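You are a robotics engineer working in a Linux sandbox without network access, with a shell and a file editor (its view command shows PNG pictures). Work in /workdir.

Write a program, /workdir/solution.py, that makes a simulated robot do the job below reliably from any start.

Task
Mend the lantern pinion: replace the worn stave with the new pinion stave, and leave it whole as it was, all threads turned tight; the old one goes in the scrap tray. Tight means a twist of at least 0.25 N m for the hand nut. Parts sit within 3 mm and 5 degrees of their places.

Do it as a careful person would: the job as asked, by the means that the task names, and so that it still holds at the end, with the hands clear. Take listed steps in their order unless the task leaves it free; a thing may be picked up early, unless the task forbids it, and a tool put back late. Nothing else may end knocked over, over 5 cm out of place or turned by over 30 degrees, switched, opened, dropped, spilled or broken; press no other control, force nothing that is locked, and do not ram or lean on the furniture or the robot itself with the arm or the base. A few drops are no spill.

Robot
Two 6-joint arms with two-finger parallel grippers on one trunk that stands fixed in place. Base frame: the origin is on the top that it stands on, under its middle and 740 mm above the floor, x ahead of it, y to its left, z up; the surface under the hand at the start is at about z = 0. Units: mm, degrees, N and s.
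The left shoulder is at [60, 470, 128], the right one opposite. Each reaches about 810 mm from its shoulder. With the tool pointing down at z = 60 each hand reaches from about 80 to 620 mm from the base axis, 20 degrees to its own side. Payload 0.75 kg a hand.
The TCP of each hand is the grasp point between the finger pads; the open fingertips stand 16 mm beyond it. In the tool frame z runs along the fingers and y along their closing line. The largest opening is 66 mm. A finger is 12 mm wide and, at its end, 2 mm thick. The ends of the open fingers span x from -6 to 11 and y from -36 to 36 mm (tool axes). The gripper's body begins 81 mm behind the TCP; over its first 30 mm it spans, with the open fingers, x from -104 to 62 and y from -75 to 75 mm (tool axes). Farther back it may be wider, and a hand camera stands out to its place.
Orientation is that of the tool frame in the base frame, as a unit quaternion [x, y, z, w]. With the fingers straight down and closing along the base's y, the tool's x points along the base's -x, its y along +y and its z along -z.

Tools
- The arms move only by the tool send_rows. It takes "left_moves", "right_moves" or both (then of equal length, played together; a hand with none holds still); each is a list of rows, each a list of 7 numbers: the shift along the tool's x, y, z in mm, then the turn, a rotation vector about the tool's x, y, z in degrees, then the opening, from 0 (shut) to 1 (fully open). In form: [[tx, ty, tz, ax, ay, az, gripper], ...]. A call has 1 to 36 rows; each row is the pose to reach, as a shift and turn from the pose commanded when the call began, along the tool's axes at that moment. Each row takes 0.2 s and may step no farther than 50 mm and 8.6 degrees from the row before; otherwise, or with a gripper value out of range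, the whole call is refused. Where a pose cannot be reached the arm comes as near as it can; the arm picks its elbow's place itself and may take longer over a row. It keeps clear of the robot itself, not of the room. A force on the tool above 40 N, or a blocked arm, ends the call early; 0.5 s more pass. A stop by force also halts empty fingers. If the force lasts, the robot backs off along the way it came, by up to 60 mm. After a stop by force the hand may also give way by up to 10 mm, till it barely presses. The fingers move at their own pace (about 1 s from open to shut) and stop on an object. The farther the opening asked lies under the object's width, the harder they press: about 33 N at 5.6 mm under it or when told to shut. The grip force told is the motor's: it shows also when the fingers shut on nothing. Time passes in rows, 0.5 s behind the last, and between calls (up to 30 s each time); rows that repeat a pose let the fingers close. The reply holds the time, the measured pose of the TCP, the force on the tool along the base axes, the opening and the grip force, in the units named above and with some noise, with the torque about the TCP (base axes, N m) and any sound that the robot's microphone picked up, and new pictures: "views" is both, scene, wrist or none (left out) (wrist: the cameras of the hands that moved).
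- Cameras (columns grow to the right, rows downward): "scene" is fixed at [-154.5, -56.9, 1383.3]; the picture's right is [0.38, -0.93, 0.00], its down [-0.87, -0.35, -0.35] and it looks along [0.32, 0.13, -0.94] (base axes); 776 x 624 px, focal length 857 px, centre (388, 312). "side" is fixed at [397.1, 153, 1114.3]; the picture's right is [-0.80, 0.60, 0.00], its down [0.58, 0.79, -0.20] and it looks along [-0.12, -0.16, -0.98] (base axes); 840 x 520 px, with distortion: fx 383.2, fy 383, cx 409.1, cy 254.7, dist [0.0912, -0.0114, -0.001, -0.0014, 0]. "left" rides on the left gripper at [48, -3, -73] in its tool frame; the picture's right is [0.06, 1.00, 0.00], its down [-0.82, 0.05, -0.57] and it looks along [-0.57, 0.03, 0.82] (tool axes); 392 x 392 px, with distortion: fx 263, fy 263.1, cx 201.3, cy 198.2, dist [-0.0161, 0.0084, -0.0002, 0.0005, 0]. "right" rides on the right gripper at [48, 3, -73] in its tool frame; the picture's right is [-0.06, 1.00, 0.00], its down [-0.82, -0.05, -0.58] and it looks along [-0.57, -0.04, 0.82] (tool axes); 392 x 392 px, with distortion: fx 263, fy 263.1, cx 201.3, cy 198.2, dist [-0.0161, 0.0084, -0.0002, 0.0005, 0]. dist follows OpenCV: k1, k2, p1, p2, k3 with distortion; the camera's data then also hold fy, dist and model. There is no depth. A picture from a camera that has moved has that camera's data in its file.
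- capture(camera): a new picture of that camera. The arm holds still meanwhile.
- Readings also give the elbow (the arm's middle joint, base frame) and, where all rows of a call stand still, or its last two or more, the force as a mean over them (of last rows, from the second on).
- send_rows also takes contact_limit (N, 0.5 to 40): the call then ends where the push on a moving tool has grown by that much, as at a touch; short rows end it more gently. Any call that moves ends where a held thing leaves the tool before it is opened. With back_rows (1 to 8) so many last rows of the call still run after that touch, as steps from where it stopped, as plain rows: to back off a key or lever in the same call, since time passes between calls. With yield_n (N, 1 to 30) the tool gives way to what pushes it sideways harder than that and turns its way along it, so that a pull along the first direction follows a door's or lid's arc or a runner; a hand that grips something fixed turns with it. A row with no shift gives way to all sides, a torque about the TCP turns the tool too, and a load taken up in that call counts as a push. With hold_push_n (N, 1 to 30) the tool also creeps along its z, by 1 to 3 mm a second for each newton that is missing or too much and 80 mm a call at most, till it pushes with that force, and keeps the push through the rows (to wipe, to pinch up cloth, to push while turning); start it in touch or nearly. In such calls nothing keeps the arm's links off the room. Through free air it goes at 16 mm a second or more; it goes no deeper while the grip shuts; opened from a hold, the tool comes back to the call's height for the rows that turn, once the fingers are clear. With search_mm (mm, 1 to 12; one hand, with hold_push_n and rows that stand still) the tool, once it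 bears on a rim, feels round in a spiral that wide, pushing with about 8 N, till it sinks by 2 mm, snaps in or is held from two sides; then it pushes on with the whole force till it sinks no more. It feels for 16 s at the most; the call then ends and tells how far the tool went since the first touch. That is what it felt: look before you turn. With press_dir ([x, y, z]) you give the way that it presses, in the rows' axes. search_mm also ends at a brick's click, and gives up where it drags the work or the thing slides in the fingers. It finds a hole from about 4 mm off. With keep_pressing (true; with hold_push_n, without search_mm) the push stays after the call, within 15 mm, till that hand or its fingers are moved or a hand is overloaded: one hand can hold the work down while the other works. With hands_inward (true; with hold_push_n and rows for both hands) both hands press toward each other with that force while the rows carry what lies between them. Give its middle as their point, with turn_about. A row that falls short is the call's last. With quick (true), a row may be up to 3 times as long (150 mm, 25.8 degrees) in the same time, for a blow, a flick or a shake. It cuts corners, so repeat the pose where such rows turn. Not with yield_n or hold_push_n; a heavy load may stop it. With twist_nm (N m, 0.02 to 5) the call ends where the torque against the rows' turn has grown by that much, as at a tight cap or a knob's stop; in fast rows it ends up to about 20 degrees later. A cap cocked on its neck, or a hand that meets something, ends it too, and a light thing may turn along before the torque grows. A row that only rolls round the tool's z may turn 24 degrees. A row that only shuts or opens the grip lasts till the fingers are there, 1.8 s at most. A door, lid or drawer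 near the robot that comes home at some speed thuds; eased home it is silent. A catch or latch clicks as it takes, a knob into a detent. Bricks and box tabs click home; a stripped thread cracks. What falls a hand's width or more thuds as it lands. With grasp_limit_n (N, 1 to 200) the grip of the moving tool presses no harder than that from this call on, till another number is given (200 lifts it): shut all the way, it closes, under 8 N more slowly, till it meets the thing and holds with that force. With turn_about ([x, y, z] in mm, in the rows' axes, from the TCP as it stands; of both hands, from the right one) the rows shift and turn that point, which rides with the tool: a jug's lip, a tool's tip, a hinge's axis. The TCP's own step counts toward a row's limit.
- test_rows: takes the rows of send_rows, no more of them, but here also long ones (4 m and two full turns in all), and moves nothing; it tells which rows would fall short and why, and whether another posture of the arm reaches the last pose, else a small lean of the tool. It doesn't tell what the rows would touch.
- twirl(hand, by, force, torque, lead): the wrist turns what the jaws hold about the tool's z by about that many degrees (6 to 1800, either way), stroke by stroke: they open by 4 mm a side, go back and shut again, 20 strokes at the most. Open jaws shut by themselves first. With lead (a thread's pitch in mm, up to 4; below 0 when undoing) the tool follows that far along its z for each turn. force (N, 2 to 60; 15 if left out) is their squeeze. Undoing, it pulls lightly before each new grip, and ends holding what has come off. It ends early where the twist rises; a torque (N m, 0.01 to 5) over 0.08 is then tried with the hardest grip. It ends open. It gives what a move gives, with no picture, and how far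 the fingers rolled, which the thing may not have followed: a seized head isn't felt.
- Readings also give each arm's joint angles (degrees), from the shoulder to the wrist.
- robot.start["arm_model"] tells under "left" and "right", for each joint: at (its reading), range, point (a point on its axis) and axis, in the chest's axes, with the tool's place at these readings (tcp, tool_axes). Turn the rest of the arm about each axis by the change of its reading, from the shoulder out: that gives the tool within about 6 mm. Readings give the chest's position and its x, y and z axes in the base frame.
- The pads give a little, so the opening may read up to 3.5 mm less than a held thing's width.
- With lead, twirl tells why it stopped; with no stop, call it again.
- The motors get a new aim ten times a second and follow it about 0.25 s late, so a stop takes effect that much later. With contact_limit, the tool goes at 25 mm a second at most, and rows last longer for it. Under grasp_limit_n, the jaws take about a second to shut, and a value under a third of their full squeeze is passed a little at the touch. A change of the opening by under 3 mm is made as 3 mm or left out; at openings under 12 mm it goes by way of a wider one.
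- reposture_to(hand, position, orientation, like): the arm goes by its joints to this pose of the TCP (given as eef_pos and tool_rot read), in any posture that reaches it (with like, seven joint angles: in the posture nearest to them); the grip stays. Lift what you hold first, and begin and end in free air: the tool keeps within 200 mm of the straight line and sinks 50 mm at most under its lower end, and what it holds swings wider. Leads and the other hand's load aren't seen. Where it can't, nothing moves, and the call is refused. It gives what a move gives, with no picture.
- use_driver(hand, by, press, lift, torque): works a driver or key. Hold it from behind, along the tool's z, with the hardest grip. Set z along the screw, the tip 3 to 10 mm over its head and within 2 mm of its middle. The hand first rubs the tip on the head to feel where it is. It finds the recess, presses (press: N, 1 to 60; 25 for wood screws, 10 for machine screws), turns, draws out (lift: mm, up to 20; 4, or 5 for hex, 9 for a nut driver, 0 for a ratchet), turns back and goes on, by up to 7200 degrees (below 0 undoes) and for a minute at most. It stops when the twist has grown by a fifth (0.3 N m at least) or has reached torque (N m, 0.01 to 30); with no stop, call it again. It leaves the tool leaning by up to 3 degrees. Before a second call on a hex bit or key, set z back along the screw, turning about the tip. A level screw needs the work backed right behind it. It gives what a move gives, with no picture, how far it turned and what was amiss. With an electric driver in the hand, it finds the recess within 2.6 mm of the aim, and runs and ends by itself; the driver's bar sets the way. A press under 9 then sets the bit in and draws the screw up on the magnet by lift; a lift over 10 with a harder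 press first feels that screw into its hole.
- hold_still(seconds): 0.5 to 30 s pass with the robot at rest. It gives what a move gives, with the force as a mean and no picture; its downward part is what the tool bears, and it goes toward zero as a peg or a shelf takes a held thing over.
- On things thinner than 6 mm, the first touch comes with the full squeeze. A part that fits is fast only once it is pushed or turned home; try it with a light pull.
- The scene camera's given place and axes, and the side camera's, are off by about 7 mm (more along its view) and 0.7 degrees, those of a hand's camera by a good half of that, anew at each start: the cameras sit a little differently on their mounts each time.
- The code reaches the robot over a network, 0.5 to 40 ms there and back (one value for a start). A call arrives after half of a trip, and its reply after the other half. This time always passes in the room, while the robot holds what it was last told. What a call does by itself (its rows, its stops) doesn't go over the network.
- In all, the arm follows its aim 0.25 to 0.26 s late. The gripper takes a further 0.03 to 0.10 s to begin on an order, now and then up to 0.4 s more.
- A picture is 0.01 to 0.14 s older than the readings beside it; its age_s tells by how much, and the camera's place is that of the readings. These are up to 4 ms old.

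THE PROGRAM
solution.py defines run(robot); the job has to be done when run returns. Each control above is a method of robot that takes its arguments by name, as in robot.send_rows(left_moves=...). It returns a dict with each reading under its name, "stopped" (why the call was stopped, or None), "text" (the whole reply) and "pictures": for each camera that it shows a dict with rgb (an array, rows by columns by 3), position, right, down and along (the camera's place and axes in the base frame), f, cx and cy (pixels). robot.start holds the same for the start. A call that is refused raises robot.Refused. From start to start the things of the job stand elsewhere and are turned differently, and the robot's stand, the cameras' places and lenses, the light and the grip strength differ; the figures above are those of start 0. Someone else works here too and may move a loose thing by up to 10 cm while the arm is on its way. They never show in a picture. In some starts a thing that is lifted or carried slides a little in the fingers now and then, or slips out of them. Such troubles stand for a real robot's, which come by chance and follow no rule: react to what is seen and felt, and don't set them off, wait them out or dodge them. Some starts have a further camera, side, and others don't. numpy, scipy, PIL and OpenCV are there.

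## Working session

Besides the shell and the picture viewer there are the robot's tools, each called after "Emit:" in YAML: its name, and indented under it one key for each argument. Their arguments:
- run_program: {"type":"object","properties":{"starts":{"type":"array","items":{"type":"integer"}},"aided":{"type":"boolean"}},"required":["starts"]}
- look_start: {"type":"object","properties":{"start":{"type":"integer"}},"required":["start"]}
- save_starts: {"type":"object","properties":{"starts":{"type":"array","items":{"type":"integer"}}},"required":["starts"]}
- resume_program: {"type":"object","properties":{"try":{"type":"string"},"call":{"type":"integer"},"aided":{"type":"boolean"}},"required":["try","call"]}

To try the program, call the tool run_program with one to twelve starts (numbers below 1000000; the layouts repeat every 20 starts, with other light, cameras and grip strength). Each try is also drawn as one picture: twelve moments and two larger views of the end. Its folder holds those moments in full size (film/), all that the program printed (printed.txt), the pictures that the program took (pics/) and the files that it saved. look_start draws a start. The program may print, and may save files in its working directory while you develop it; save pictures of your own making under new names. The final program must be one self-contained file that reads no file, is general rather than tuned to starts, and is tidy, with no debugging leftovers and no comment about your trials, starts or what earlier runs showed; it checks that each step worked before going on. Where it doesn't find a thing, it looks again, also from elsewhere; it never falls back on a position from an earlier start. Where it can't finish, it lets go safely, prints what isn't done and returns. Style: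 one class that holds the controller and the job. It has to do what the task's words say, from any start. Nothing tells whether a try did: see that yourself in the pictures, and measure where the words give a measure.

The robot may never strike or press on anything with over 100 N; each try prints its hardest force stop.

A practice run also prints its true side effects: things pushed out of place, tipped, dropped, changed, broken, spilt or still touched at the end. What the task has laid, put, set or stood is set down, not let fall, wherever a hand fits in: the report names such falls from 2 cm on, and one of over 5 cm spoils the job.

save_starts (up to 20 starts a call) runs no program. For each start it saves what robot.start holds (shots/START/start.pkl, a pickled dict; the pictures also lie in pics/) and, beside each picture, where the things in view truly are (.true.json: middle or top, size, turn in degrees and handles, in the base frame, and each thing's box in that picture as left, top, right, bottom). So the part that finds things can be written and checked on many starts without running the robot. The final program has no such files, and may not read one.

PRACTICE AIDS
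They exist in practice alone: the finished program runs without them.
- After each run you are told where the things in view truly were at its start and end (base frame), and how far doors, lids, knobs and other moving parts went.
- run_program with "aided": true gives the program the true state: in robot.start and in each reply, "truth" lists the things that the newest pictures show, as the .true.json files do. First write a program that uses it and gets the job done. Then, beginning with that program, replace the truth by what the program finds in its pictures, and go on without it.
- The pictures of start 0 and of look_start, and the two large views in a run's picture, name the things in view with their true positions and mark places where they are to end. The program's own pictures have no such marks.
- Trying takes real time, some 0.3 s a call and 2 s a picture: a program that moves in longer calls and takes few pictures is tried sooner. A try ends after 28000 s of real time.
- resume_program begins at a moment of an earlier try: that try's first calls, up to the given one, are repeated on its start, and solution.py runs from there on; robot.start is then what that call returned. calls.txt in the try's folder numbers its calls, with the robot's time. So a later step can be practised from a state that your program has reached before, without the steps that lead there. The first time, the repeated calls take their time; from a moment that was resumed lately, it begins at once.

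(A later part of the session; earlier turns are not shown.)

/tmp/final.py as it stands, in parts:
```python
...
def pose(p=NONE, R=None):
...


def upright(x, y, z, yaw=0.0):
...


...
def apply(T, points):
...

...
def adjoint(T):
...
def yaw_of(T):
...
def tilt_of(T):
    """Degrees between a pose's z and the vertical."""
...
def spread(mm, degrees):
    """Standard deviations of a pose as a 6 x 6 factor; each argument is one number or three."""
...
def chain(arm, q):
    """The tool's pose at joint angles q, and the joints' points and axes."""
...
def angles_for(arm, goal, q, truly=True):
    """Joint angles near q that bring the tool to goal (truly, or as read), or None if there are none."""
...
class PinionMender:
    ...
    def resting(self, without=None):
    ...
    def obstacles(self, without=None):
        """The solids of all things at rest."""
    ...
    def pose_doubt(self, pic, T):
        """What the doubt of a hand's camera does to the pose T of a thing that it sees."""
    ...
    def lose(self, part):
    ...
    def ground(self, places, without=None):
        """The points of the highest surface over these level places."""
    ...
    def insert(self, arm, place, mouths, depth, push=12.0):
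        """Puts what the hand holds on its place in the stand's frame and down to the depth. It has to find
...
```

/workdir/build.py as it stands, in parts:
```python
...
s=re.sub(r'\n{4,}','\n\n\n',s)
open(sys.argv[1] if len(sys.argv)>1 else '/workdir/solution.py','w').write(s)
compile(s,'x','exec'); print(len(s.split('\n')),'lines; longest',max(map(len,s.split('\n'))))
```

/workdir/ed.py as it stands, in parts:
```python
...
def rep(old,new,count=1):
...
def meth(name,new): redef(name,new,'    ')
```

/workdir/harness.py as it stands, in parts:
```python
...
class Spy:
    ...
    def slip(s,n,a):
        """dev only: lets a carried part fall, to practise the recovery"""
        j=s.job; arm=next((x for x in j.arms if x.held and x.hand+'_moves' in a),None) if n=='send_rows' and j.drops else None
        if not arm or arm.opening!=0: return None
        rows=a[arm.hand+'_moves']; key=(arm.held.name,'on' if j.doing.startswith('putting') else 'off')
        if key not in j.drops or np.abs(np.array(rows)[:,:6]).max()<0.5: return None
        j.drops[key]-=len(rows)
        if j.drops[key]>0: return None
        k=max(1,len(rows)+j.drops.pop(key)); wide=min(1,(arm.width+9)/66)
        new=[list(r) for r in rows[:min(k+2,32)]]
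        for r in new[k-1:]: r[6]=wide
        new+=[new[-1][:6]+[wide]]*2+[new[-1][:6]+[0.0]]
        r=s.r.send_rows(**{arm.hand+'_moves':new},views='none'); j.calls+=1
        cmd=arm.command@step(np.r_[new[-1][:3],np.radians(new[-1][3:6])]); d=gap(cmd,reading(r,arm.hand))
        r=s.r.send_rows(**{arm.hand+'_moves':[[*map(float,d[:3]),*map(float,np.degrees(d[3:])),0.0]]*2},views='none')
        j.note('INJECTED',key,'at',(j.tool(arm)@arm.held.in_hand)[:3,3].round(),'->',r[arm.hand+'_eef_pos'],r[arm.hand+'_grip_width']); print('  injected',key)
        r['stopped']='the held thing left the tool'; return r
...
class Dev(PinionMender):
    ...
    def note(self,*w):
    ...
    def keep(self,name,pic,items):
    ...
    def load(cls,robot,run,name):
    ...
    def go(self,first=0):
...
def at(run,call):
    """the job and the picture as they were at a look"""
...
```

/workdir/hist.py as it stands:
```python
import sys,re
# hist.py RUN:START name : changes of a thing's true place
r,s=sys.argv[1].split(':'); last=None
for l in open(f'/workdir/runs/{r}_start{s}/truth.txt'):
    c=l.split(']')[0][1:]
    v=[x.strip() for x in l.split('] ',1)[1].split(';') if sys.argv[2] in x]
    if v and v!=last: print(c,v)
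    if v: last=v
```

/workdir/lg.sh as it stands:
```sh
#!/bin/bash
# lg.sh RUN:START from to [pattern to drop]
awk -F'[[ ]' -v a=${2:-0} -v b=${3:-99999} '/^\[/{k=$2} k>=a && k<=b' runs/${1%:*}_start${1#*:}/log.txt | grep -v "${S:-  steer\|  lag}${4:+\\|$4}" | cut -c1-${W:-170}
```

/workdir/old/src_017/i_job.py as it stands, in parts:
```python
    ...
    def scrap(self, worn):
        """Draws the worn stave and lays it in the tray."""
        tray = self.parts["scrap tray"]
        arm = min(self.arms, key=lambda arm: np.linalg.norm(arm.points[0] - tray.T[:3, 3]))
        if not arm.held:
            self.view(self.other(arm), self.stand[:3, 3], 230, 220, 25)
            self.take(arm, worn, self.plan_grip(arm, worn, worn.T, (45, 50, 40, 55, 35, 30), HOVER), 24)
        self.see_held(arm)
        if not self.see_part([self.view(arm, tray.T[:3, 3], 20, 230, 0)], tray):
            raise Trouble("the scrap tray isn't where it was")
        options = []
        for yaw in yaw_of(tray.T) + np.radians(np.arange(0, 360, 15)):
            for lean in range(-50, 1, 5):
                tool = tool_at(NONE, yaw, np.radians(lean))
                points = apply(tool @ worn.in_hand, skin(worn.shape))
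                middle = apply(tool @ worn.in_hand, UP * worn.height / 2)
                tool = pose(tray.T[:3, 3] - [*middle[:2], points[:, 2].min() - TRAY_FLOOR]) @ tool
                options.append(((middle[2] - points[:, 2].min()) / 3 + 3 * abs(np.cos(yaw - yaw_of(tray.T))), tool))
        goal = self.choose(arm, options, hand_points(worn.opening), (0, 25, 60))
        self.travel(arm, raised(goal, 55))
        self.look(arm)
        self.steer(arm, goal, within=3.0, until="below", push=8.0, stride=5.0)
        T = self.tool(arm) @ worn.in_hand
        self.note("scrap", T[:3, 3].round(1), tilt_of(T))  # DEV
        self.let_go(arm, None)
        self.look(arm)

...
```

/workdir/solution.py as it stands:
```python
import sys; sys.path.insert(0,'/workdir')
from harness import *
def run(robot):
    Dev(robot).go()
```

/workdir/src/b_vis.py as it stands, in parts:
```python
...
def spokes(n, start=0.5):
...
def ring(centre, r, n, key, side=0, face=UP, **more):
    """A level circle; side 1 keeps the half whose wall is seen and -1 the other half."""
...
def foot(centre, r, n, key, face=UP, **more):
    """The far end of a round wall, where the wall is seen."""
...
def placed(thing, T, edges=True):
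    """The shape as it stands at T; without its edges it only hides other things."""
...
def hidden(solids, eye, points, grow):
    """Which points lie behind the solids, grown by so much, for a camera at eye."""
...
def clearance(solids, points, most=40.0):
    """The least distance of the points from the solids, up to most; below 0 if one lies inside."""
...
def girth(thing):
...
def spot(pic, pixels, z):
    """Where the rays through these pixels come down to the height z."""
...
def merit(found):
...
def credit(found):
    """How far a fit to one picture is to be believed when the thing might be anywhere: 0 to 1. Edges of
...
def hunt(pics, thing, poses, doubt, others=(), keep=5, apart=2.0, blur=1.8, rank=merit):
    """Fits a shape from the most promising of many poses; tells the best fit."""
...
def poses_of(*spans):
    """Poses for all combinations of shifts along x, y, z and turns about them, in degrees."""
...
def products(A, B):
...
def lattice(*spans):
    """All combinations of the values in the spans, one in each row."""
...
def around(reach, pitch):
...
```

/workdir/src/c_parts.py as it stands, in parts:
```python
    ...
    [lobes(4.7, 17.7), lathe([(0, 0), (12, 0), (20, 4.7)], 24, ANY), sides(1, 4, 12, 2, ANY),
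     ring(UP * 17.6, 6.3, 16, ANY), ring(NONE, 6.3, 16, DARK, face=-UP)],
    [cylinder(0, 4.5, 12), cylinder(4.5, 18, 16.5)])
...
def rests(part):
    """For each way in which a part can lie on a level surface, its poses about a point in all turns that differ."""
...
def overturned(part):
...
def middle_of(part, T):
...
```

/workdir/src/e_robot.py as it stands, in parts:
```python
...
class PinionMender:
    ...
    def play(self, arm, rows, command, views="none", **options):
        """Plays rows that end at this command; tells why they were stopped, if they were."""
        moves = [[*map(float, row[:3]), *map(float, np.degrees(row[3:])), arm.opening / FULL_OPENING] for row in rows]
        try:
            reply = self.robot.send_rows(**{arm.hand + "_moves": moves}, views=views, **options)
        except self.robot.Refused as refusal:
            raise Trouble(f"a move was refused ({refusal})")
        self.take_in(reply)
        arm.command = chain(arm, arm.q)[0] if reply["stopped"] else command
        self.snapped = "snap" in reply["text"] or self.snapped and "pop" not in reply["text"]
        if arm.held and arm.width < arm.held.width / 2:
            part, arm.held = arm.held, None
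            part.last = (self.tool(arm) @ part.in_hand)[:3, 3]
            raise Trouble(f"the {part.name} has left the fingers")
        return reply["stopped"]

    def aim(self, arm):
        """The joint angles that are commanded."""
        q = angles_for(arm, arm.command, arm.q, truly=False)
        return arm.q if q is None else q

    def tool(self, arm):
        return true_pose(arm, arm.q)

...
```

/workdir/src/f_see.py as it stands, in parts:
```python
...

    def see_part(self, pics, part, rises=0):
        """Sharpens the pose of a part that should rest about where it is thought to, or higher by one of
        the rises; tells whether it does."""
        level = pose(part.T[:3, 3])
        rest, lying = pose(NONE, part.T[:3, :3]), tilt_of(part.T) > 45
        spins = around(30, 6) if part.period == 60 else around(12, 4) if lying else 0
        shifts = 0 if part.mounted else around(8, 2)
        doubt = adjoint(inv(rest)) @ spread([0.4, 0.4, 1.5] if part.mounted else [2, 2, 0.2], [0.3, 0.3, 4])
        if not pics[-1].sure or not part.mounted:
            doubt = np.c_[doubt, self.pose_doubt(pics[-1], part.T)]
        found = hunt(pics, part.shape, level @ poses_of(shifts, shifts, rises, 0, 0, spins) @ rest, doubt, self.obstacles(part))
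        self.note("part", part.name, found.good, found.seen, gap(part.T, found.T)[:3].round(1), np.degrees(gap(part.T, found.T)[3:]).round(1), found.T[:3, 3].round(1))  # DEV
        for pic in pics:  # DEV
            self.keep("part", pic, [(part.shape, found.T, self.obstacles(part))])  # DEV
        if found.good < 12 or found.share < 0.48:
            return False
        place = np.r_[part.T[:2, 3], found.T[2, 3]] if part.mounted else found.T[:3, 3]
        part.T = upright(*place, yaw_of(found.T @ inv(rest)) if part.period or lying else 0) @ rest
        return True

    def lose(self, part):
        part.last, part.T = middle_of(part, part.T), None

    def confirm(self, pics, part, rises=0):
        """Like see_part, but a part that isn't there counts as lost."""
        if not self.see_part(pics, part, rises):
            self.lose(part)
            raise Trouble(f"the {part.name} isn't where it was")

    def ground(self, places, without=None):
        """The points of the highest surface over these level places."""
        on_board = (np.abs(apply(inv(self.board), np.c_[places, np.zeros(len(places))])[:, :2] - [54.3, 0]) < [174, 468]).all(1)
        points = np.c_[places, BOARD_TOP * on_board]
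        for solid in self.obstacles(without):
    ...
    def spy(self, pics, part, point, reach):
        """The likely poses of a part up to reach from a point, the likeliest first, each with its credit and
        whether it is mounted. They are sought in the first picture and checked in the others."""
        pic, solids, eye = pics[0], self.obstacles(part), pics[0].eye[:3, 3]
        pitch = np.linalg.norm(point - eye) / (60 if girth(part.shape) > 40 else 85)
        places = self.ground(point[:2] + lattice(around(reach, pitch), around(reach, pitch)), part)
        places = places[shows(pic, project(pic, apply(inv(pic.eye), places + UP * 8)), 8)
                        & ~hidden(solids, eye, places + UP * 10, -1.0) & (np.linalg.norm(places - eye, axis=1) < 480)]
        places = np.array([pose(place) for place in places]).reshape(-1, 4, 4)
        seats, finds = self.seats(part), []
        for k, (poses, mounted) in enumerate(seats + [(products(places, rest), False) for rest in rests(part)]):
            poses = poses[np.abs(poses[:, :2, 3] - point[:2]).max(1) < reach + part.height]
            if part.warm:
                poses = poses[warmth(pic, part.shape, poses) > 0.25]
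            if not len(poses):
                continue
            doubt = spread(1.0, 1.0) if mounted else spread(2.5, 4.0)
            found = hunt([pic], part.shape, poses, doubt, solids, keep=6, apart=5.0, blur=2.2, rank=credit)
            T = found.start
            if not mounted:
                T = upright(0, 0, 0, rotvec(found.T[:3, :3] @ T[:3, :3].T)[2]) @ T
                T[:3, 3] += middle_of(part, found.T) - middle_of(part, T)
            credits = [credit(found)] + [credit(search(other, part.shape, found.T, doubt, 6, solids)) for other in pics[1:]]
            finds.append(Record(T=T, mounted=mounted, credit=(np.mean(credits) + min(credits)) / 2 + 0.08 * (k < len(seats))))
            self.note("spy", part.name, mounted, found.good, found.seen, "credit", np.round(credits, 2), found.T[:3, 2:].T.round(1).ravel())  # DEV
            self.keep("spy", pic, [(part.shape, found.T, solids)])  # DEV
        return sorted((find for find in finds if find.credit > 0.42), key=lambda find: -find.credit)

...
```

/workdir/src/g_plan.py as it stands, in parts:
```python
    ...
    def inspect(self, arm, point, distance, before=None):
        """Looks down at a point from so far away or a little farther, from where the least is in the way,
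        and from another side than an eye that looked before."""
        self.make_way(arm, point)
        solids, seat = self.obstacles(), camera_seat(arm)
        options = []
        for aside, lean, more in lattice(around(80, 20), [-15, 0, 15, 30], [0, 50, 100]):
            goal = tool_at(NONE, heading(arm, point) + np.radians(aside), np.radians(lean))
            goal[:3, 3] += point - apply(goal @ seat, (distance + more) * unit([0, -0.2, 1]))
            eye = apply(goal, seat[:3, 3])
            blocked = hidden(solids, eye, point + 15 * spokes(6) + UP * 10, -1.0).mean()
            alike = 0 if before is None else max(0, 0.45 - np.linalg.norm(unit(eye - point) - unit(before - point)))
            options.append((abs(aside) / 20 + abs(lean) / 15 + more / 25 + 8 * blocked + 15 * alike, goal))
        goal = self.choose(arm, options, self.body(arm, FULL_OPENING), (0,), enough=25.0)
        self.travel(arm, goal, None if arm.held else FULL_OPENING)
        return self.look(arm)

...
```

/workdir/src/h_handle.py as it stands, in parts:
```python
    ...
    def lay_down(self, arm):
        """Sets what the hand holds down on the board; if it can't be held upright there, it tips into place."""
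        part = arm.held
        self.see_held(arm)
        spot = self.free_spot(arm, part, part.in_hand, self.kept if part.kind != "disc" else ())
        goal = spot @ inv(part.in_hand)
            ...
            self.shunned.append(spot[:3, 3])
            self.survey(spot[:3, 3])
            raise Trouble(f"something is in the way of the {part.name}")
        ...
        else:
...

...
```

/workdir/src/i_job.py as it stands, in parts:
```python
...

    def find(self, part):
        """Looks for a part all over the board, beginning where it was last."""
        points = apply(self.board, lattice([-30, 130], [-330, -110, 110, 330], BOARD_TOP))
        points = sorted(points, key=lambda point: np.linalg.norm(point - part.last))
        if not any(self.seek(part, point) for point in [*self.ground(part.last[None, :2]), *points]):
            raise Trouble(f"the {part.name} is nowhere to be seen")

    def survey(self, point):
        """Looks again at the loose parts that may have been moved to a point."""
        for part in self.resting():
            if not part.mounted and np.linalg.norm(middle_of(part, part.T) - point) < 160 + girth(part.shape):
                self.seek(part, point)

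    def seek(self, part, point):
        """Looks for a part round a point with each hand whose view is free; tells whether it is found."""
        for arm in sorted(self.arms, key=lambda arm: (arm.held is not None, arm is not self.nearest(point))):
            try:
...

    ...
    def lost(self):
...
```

View /workdir/view/m.png

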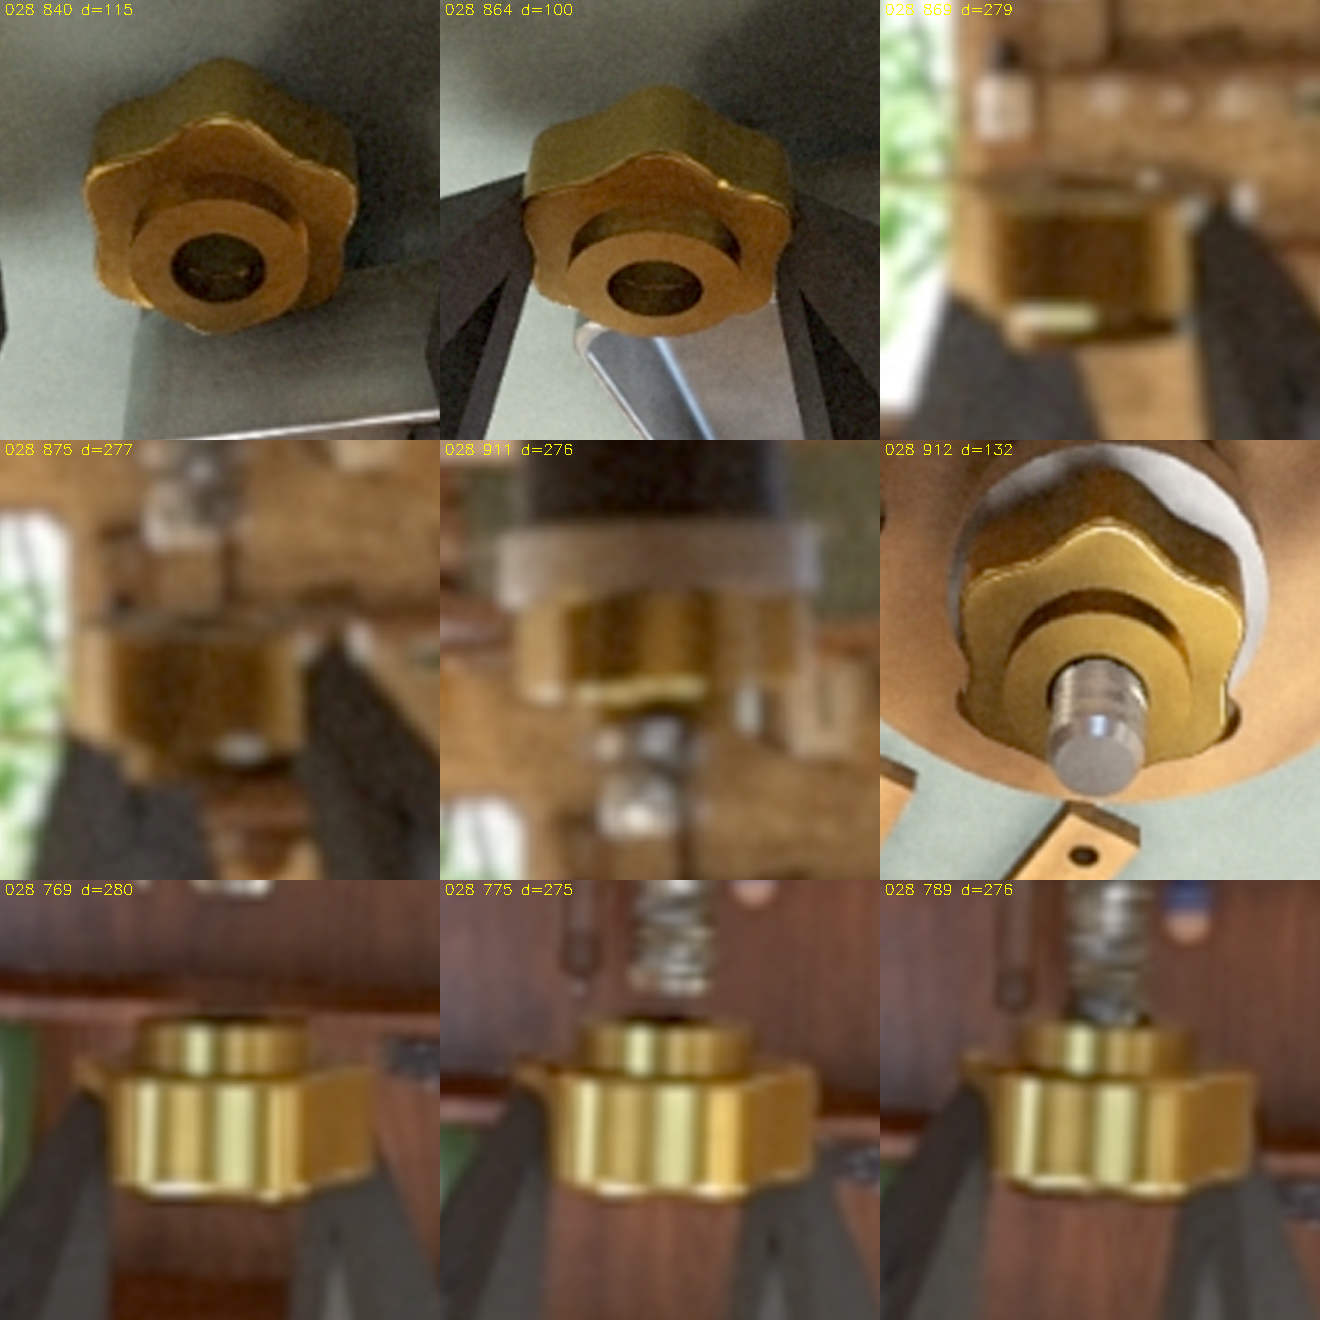

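```bash
cd /workdir && grep -c "out of reach" runs/02[0-8]*/log.txt | grep -v ":0"; grep -h "SAID" runs/02[0-8]*/log.txt | sed 's/.*} //; s/[0-9.]\+/N/g' | cut -c1-200 | sort | uniq -c | sort -rn | head -30; ./lg.sh 028:59 596 660 "chosen\|route\|look" | head -60; python3 hist.py 028:59 "top disc"
```

```text
runs/026_start28/log.txt:2
runs/028_start59/log.txt:13
    548 stops so far: N, the hardest at N N
     27 heard: pop
     13 left hand out of reach, approached as far as the arm can: row N (row N: the arm is stretched; short by N mm and N degrees)
     12 stopped in row N (right hand): the torque grew by the amount asked; the commanded pose is now the measured one
      9 stops so far: N, the hardest at N N | stopped in row N (right hand): the force on the tool passed its limit at N N (the readings are from after the stop); the commanded pose is now the measured one
      8 heard: snap
      6 heard: snap | stops so far: N, the hardest at N N | stopped in row N (right hand): the force on the tool passed its limit at N N (the readings are from after the stop); the commanded pose is now the m
      4 stopped in row N (left hand): the held thing left the tool; the commanded pose is now the measured one
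      3 stopped in row N (left hand): the torque grew by the amount asked; the commanded pose is now the measured one
      2 heard: thud | stopped in row N (left hand): the held thing left the tool; the commanded pose is now the measured one
      1 stops so far: N, the hardest at N N | stopped in row N (left hand): the force on the tool passed its limit at N N (the readings are from after the stop); the commanded pose is now the measured one
      1 left hand out of reach, approached as far as the arm can: row N (row N: the arm would meet the other arm; short by N mm and N degrees) | stops so far: N, the hardest at N N
      1 left hand out of reach, approached as far as the arm can: row N (row N: the arm would meet the other arm; short by N mm and N degrees)
      1 heard: snap | stops so far: N, the hardest at N N | stopped in row N (left hand): the force on the tool passed its limit at N N (the readings are from after the stop); the commanded pose is now the me
      1 heard: pop | stops so far: N, the hardest at N N | stopped in row N (right hand): the force on the tool passed its limit at N N (the readings are from after the stop); the commanded pose is now the me
[599 761s] held top disc (159, 163) (159, 163) False [ 0.3 -0.9 -0.1] [-0.3 -0.1 -0. ] at [403.6 173.8  37. ] 0.5 26.9
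      true [405.0, 179.0, 54.0] yaw -63.0 tilt 1
[602 768s] SAID send_rows {'views': 'none'} stopped in row 4 (left hand): the held thing left the tool; the commanded pose is now the measured one
[602 770s] TROUBLE the top disc has left the fingers
[602 770s] MARK t3 call 602
[617 784s] spy top disc True 0 0 credit [0.] [  0.    0.    1.  288.1   4.4 146. ]
[617 784s] spy top disc False 250 256 credit [0.97] [  0.    0.    1.  403.7 172.4  12. ]
[619 788s] spy top disc False 237 250 credit [0.93 0.97] [  0.    0.    1.  404.4 172.3  12.2]
[619 788s] found top disc False [  0.    0.    1.  404.4 172.3  12.2]
      true [406.0, 178.0, 29.0] yaw -63.0 tilt 0
[621 791s] part top disc 203 204 [0.2 0.4 0.4] [-0.   0.   0.1] [404.5 172.7  12.6]
      true [406.0, 178.0, 29.0] yaw -63.0 tilt 0
[629 798s] part top disc 201 205 [0.1 0.  0.1] [-0.   0.1 -0. ] [404.5 172.8  12.7]
      true [406.0, 178.0, 29.0] yaw -63.0 tilt 0
[654 817s] held top disc (160, 165) (160, 165) False [ 0.1 -0.3  0.1] [-0.6 -0.2 -0.3] at [404.6 171.5  36. ] 0.1 26.5
      true [406.0, 177.0, 52.0] yaw -63.0 tilt 0
[659 828s] held top disc (180, 268) (181, 268) False [-0.   0.1  0. ] [ 0.2 -0.2  0.2] at [288.8   6.7 224.2] 1.1 0.2
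      true [291.0, 12.0, 241.0] yaw -90.0 tilt 1
2 ['top disc [290.0, 10.0, 151.0] -90.0 0']
342 ['top disc [290.0, 10.0, 240.0] -90.0 0']
344 ['top disc [402.0, 181.0, 54.0] -63.0 1']
370 ['top disc [404.0, 179.0, 29.0] -63.0 0']
599 ['top disc [405.0, 179.0, 54.0] -63.0 1']
601 ['top disc [406.0, 178.0, 57.0] -63.0 0']
617 ['top disc [406.0, 178.0, 29.0] -63.0 0']
654 ['top disc [406.0, 177.0, 52.0] -63.0 0']
656 ['top disc [407.0, 177.0, 54.0] -63.0 0']
658 ['top disc [291.0, 12.0, 241.0] -90.0 1']
671 ['top disc [291.0, 11.0, 233.0] -90.0 1']
696 ['top disc [290.0, 10.0, 173.0] -90.0 1']
731 ['top disc [290.0, 10.0, 151.0] -90.0 0']
```

```bash
cd /workdir && python3 - <<'E'
from ed import *
rep('''     ring(UP * 17.6, 6.3, 16, ANY), ring(NONE, 6.3, 16, DARK, face=-UP)],''','''     foot(UP * 4.7, 12, 24, ANY, face=-UP), ring(UP * 17.6, 6.3, 16, ANY), ring(NONE, 6.3, 16, DARK, face=-UP)],''')
E
cat > t14.py <<'E'
from harness import *
def both(run,call,P,name='hand nut'):
    s,pic=at(run,call); part=s.parts[name]; out=[]
    for rest in rests(part)[:2]:
        places=pose(P)@poses_of(around(10,2),around(10,2),0,0,0,0)
        T0=pose(P)
        doubt=np.c_[spread([2,2,0.5],[1,1,4])]
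        f=hunt([pic],part.shape,products(places,rest),doubt,s.obstacles(part))
        out.append((f.good,f.seen,merit(f),round(credit(f),2)))
    print(run,call,round(np.linalg.norm(pic.eye[:3,3]-P)),out)
for c in (227,229,231,234,830,840): both('028_start59',c,[297.6,196.9,12])
n=0
for f in sorted(glob.glob('runs/028_start[4567][0238]/ov/*part.pkl')):
    d=pickle.load(open(f,'rb')); T=d[1]['hand nut'][0]
    if T is not None and T[2,3]<20 and np.abs(d[4][0]-T)[:3,3].max()<6:
        both(f.split('/')[1],int(f.split('/')[-1][:4]),[T[0,3],T[1,3],12]); n+=1
        if n>14: break
E
python3 t14.py
```

```text
028_start59 227 299 [(72, 87, 64.5, np.float64(0.73)), (107, 118, 101.5, np.float64(0.85))]
028_start59 229 206 [(39, 71, 23.0, np.float64(0.42)), (59, 77, 50.0, np.float64(0.7))]
028_start59 231 406 [(57, 93, 39.0, np.float64(0.49)), (103, 120, 94.5, np.float64(0.8))]
028_start59 234 257 [(58, 84, 45.0, np.float64(0.56)), (72, 101, 57.5, np.float64(0.7))]
028_start59 830 145 [(54, 105, 28.5, np.float64(0.43)), (121, 141, 111.0, np.float64(0.83))]
028_start59 840 122 [(54, 108, 27.0, np.float64(0.39)), (113, 141, 99.0, np.float64(0.78))]
028_start40 228 124 [(77, 104, 63.5, np.float64(0.72)), (36, 142, -17.0, np.float64(0.14))]
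028_start40 735 139 [(71, 102, 55.5, np.float64(0.66)), (50, 142, 4.0, np.float64(0.26))]
028_start40 742 119 [(78, 102, 66.0, np.float64(0.74)), (37, 142, -15.5, np.float64(0.15))]
028_start52 228 134 [(82, 105, 70.5, np.float64(0.76)), (65, 143, 26.0, np.float64(0.34))]
028_start52 744 148 [(81, 105, 69.0, np.float64(0.75)), (67, 147, 27.0, np.float64(0.34))]
028_start52 752 125 [(82, 104, 71.0, np.float64(0.76)), (62, 140, 23.0, np.float64(0.33))]
028_start58 214 135 [(81, 105, 69.0, np.float64(0.75)), (56, 144, 12.0, np.float64(0.25))]
028_start58 713 145 [(89, 108, 79.5, np.float64(0.8)), (71, 147, 33.0, np.float64(0.41))]
028_start58 720 126 [(85, 105, 75.0, np.float64(0.79)), (65, 144, 25.5, np.float64(0.33))]
028_start68 228 127 [(78, 102, 66.0, np.float64(0.73)), (44, 142, -5.0, np.float64(0.2))]
028_start68 754 142 [(72, 102, 57.0, np.float64(0.68)), (54, 140, 11.0, np.float64(0.29))]
028_start68 780 136 [(77, 102, 64.5, np.float64(0.73)), (47, 142, -0.5, np.float64(0.21))]
028_start68 790 122 [(78, 102, 66.0, np.float64(0.74)), (38, 142, -14.0, np.float64(0.16))]
028_start68 842 126 [(74, 102, 60.0, np.float64(0.71)), (45, 142, -3.5, np.float64(0.21))]
028_start68 844 139 [(75, 102, 61.5, np.float64(0.71)), (55, 140, 12.5, np.float64(0.29))]
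```

```bash
cd /workdir && cat > t15.py <<'E'
from raw import load
import numpy as np,sys
for run in ('028:40','028:73'):
    R=load(run); ep={}
    out=[]
    for c,n,a,r,cmd in R:
        if n!='send_rows': continue
        for h in('left','right'):
            if h+'_moves' in a:
                rows=np.array(a[h+'_moves'])
                if rows[-1,6]==0:
                    e=ep.setdefault(h,dict(c=c,rows=0,big=0,t=r['t'],w=r[h+'_grip_width']))
                    if np.abs(rows[:,:6]).max()>=0.5: e['rows']+=len(rows); e['big']+=len(rows)*(len(rows)>5)
                elif h in ep:
                    e=ep.pop(h)
                    if r['t']-e['t']>14: out.append((h,e['c'],c,round(e['w']),e['rows'],e['big'],round(r['t']-e['t'])))
    print(run); [print('  ',o) for o in out]
E
cat raw.py | head -12; python3 t15.py
```

```text
import sys,pickle,numpy as np
np.set_printoptions(precision=1,suppress=True,linewidth=220)
def load(run):
    r,s=run.split(':'); out=[]
    with open(f'/workdir/runs/{r}_start{s}/raw.pkl','rb') as f:
        while True:
            try: out.append(pickle.load(f))
            except EOFError: return out
if __name__=='__main__':
    a,b=int(sys.argv[2]),int(sys.argv[3])
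    for c,n,args,r,cmd in load(sys.argv[1]):
        if a<=c<=b and n=='send_rows':
028:40
   ('right', 40, 61, 20, 55, 24, 27)
   ('right', 191, 220, 34, 51, 24, 31)
   ('right', 244, 282, 40, 65, 29, 38)
   ('right', 304, 349, 35, 66, 23, 42)
   ('left', 382, 420, 15, 81, 47, 42)
   ('right', 455, 509, 15, 64, 17, 49)
   ('right', 538, 640, 35, 102, 23, 89)
   ('right', 667, 727, 40, 83, 30, 54)
   ('right', 749, 824, 34, 86, 27, 69)
   ('right', 919, 932, 34, 91, 70, 25)
   ('right', 956, 1006, 20, 86, 23, 51)
028:73
   ('left', 47, 69, 20, 50, 24, 27)
   ('left', 201, 232, 34, 55, 26, 34)
   ('left', 263, 297, 40, 63, 31, 37)
   ('left', 324, 378, 35, 74, 22, 47)
   ('left', 412, 451, 15, 89, 52, 44)
   ('right', 488, 529, 15, 51, 17, 39)
   ('left', 558, 645, 35, 95, 22, 78)
   ('left', 673, 738, 40, 87, 30, 56)
   ('left', 769, 820, 34, 71, 27, 48)
   ('left', 898, 902, 34, 74, 70, 18)
   ('left', 908, 923, 34, 95, 70, 25)
   ('left', 949, 1003, 20, 97, 23, 54)
```

```bash
cd /workdir && python3 - <<'E'
from ed import *
rep('''        arm.command = chain(arm, arm.q)[0] if reply["stopped"] else command
''','''        stopped = reply["stopped"] or ("out of reach" if "out of reach" in reply["text"] else None)
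        arm.command = chain(arm, arm.q)[0] if stopped else command
''')
rep('''            raise Trouble(f"the {part.name} has left the fingers")
        return reply["stopped"]''','''            raise Trouble(f"the {part.name} has left the fingers")
        return stopped''')
rep('''        q = angles_for(arm, arm.command, arm.q, truly=False)
        return arm.q if q is None else q
''','''        q = angles_for(arm, arm.command, arm.q, truly=False)
        if q is None:
            q, arm.command = arm.q, chain(arm, arm.q)[0]
        return q
''')
meth('see_part','''
    def see_part(self, pics, part, rises=0):
        """Sharpens the pose of a part that should rest about where it is thought to, or higher by one of
        the rises, or the other way up; tells whether it does."""
        lying = tilt_of(part.T) > 45
        spins = around(30, 6) if part.period == 60 else around(12, 4) if lying else 0
        shifts = 0 if part.mounted else around(8, 2)
        fits = []
        for T in [part.T] + [part.T @ overturned(part)] * (part.kind in ("cap", "nut") and not part.mounted):
            rest = pose(NONE, T[:3, :3])
            doubt = adjoint(inv(rest)) @ spread([0.4, 0.4, 1.5] if part.mounted else [2, 2, 0.2], [0.3, 0.3, 4])
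            if not pics[-1].sure or not part.mounted:
                doubt = np.c_[doubt, self.pose_doubt(pics[-1], T)]
            poses = pose(T[:3, 3]) @ poses_of(shifts, shifts, rises, 0, 0, spins) @ rest
            found = hunt(pics, part.shape, poses, doubt, self.obstacles(part))
            fits.append((merit(found) - 12 * len(fits), found, rest))
        _, found, rest = max(fits, key=lambda each: each[0])
        self.note("part", part.name, found.good, found.seen, [each[0] for each in fits], gap(part.T, found.T)[:3].round(1), np.degrees(gap(part.T, found.T)[3:]).round(1), found.T[:3, 3].round(1))  # DEV
        for pic in pics:  # DEV
            self.keep("part", pic, [(part.shape, found.T, self.obstacles(part))])  # DEV
        if found.good < 12 or found.share < 0.48:
            return False
        place = np.r_[part.T[:2, 3], found.T[2, 3]] if part.mounted else found.T[:3, 3]
        part.T = upright(*place, yaw_of(found.T @ inv(rest)) if part.period or lying else 0) @ rest
        return True
''')
meth('confirm','''
    def confirm(self, pics, part, rises=0):
        """Like see_part, but a part that isn't there counts as lost."""
        axis = part.T[:3, 2]
        if not self.see_part(pics, part, rises):
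            self.lose(part)
            raise Trouble(f"the {part.name} isn't where it was")
        if part.T[:3, 2] @ axis < 0:
            raise Trouble(f"the {part.name} lies the other way round")
''')
rep('''~hidden(solids, eye, places + UP * 10, -1.0) & (np''','''~hidden(solids, eye, places + UP * 20, -1.0) & (np''')
rep('''            doubt = spread(1.0, 1.0) if mounted else spread(2.5, 4.0)
''','''            level = adjoint(inv(pose(NONE, poses[0, :3, :3])))
            doubt = spread(1.0, 1.0) if mounted else level @ spread([2.5, 2.5, 0.8], [3, 3, 4])
''')
rep('''point + 15 * spokes(6) + UP * 10, -1.0).mean()''','''point + 15 * spokes(6) + UP * 3, -1.0).mean()''')
meth('find','''
    def find(self, part):
        """Looks for a part all over the board, beginning where it was last, and then at what it may have hit."""
        points = apply(self.board, lattice([-30, 130], [-330, -110, 110, 330], BOARD_TOP))
        points = sorted(points, key=lambda point: np.linalg.norm(point - part.last))
        if not any(self.seek(part, point) for point in [*self.ground(part.last[None, :2]), *points]):
            raise Trouble(f"the {part.name} is nowhere to be seen")
        if not part.mounted:
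            self.survey(middle_of(part, part.T), girth(part.shape) + 20, part)

    def survey(self, point, reach, without=None):
        """Looks again at the loose parts within reach of a point."""
        for part in self.resting(without):
            if not part.mounted and clearance(placed(part.shape, part.T).solids, point[None], reach) < reach:
                self.seek(part, middle_of(part, part.T))
''')
s=open('src/i_job.py').read()
a=s.index('    def survey(self, point):'); b=s.index('    def seek(')
open('src/i_job.py','w').write(s[:a]+s[b:])
rep('self.survey(spot[:3, 3])','self.survey(spot[:3, 3], 160)')
E
grep -n "def survey" src/*.py
python3 - <<'E'
s=open('/workdir/harness.py').read()
s=s.replace('''        j.drops[key]-=len(rows)
        if j.drops[key]>0: return None
        k=max(1,len(rows)+j.drops.pop(key)); wide=min(1,(arm.width+9)/66)''','''        todo=j.drops[key]
        if not todo or todo[0][1] and len(rows)<=5: return None
        todo[0][0]-=len(rows)
        if todo[0][0]>0: return None
        k=max(1,len(rows)+todo.pop(0)[0]); wide=min(1,(arm.width+9)/66)''')
s+='''
CARRIES={('thread cap','off'):(24,52),('hand nut','off'):(24,52),('washer','off'):(29,60),('top disc','off'):(22,65),('worn stave','off'):(47,80),
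 ('new stave','on'):(17,45),('top disc','on'):(22,70),('washer','on'):(30,65),('hand nut','on'):(27,60),('thread cap','on'):(23,60)}
def start_number(): return int(os.getcwd().rsplit('start',1)[1].split('_')[0].split('-')[0])
def draw_drops(keys,seed):
    g=np.random.default_rng(seed); d={}
    for k in keys:
        big=g.random()<0.8; d.setdefault(k,[]).append([int(g.integers(1 if big else 8,CARRIES[k][0 if big else 1])),big])
    return d
'''
open('/workdir/harness.py','w').write(s)
open('/workdir/solution.py','w').write('''import sys; sys.path.insert(0,'/workdir')
from harness import *
def run(robot):
    n=start_number(); K=list(CARRIES); j=Dev(robot); j.most=12
    j.drops=draw_drops([K[(n+k)%10] for k in (0,1,4,5,7)],n); print(j.drops)
    j.go()
''')
E
cd /workdir && python3 -c "
from harness import *
s,pic=at('028_start59',830); p=s.parts['hand nut']; s.keep=lambda *a:0; print(s.see_part([pic],p),p.T)
s,pic=at('028_start59',227); p=s.parts['hand nut']; s.keep=lambda *a:0; s.spy([pic],p,np.array([300,150,12.]),250)
s,pic2=at('028_start59',229); p=s.parts['hand nut']; s.keep=lambda *a:0; s.spy([pic2,pic],p,np.array([298,197,20.]),25)
"
```

```text
src/i_job.py:70:    def survey(self, point, reach, without=None):
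part hand nut 117 142 [41.0, 92.5] [ 6.5  1.4 18.4] [179.8  -3.7  -0.1] [297.6 197.5  29.9]
True [[  0.95   0.33   0.   297.61]
 [  0.33  -0.95  -0.   197.51]
 [  0.     0.    -1.    29.92]
 [  0.     0.     0.     1.  ]]
spy hand nut True 0 0 credit [0.] [  0.    0.    1.  288.1   4.4 176. ]
spy hand nut False 71 84 credit [0.75] [ -0.   -0.    1.  298.  197.1  11.3]
spy hand nut False 105 115 credit [0.86] [  0.    0.   -1.  297.7 197.   29.4]
spy hand nut False 58 124 credit [0.32] [  1.   -0.2   0.  274.6 193.7  28.4]
spy hand nut False 34 75 credit [0.29 0.44] [ -0.    0.    1.  301.5 206.6  15.5]
spy hand nut False 63 82 credit [0.71 0.85] [ -0.    0.   -1.  297.3 196.6  30.1]
spy hand nut False 23 80 credit [0.18 0.21] [ -0.   -1.   -0.  290.5 203.2  28.6]
```

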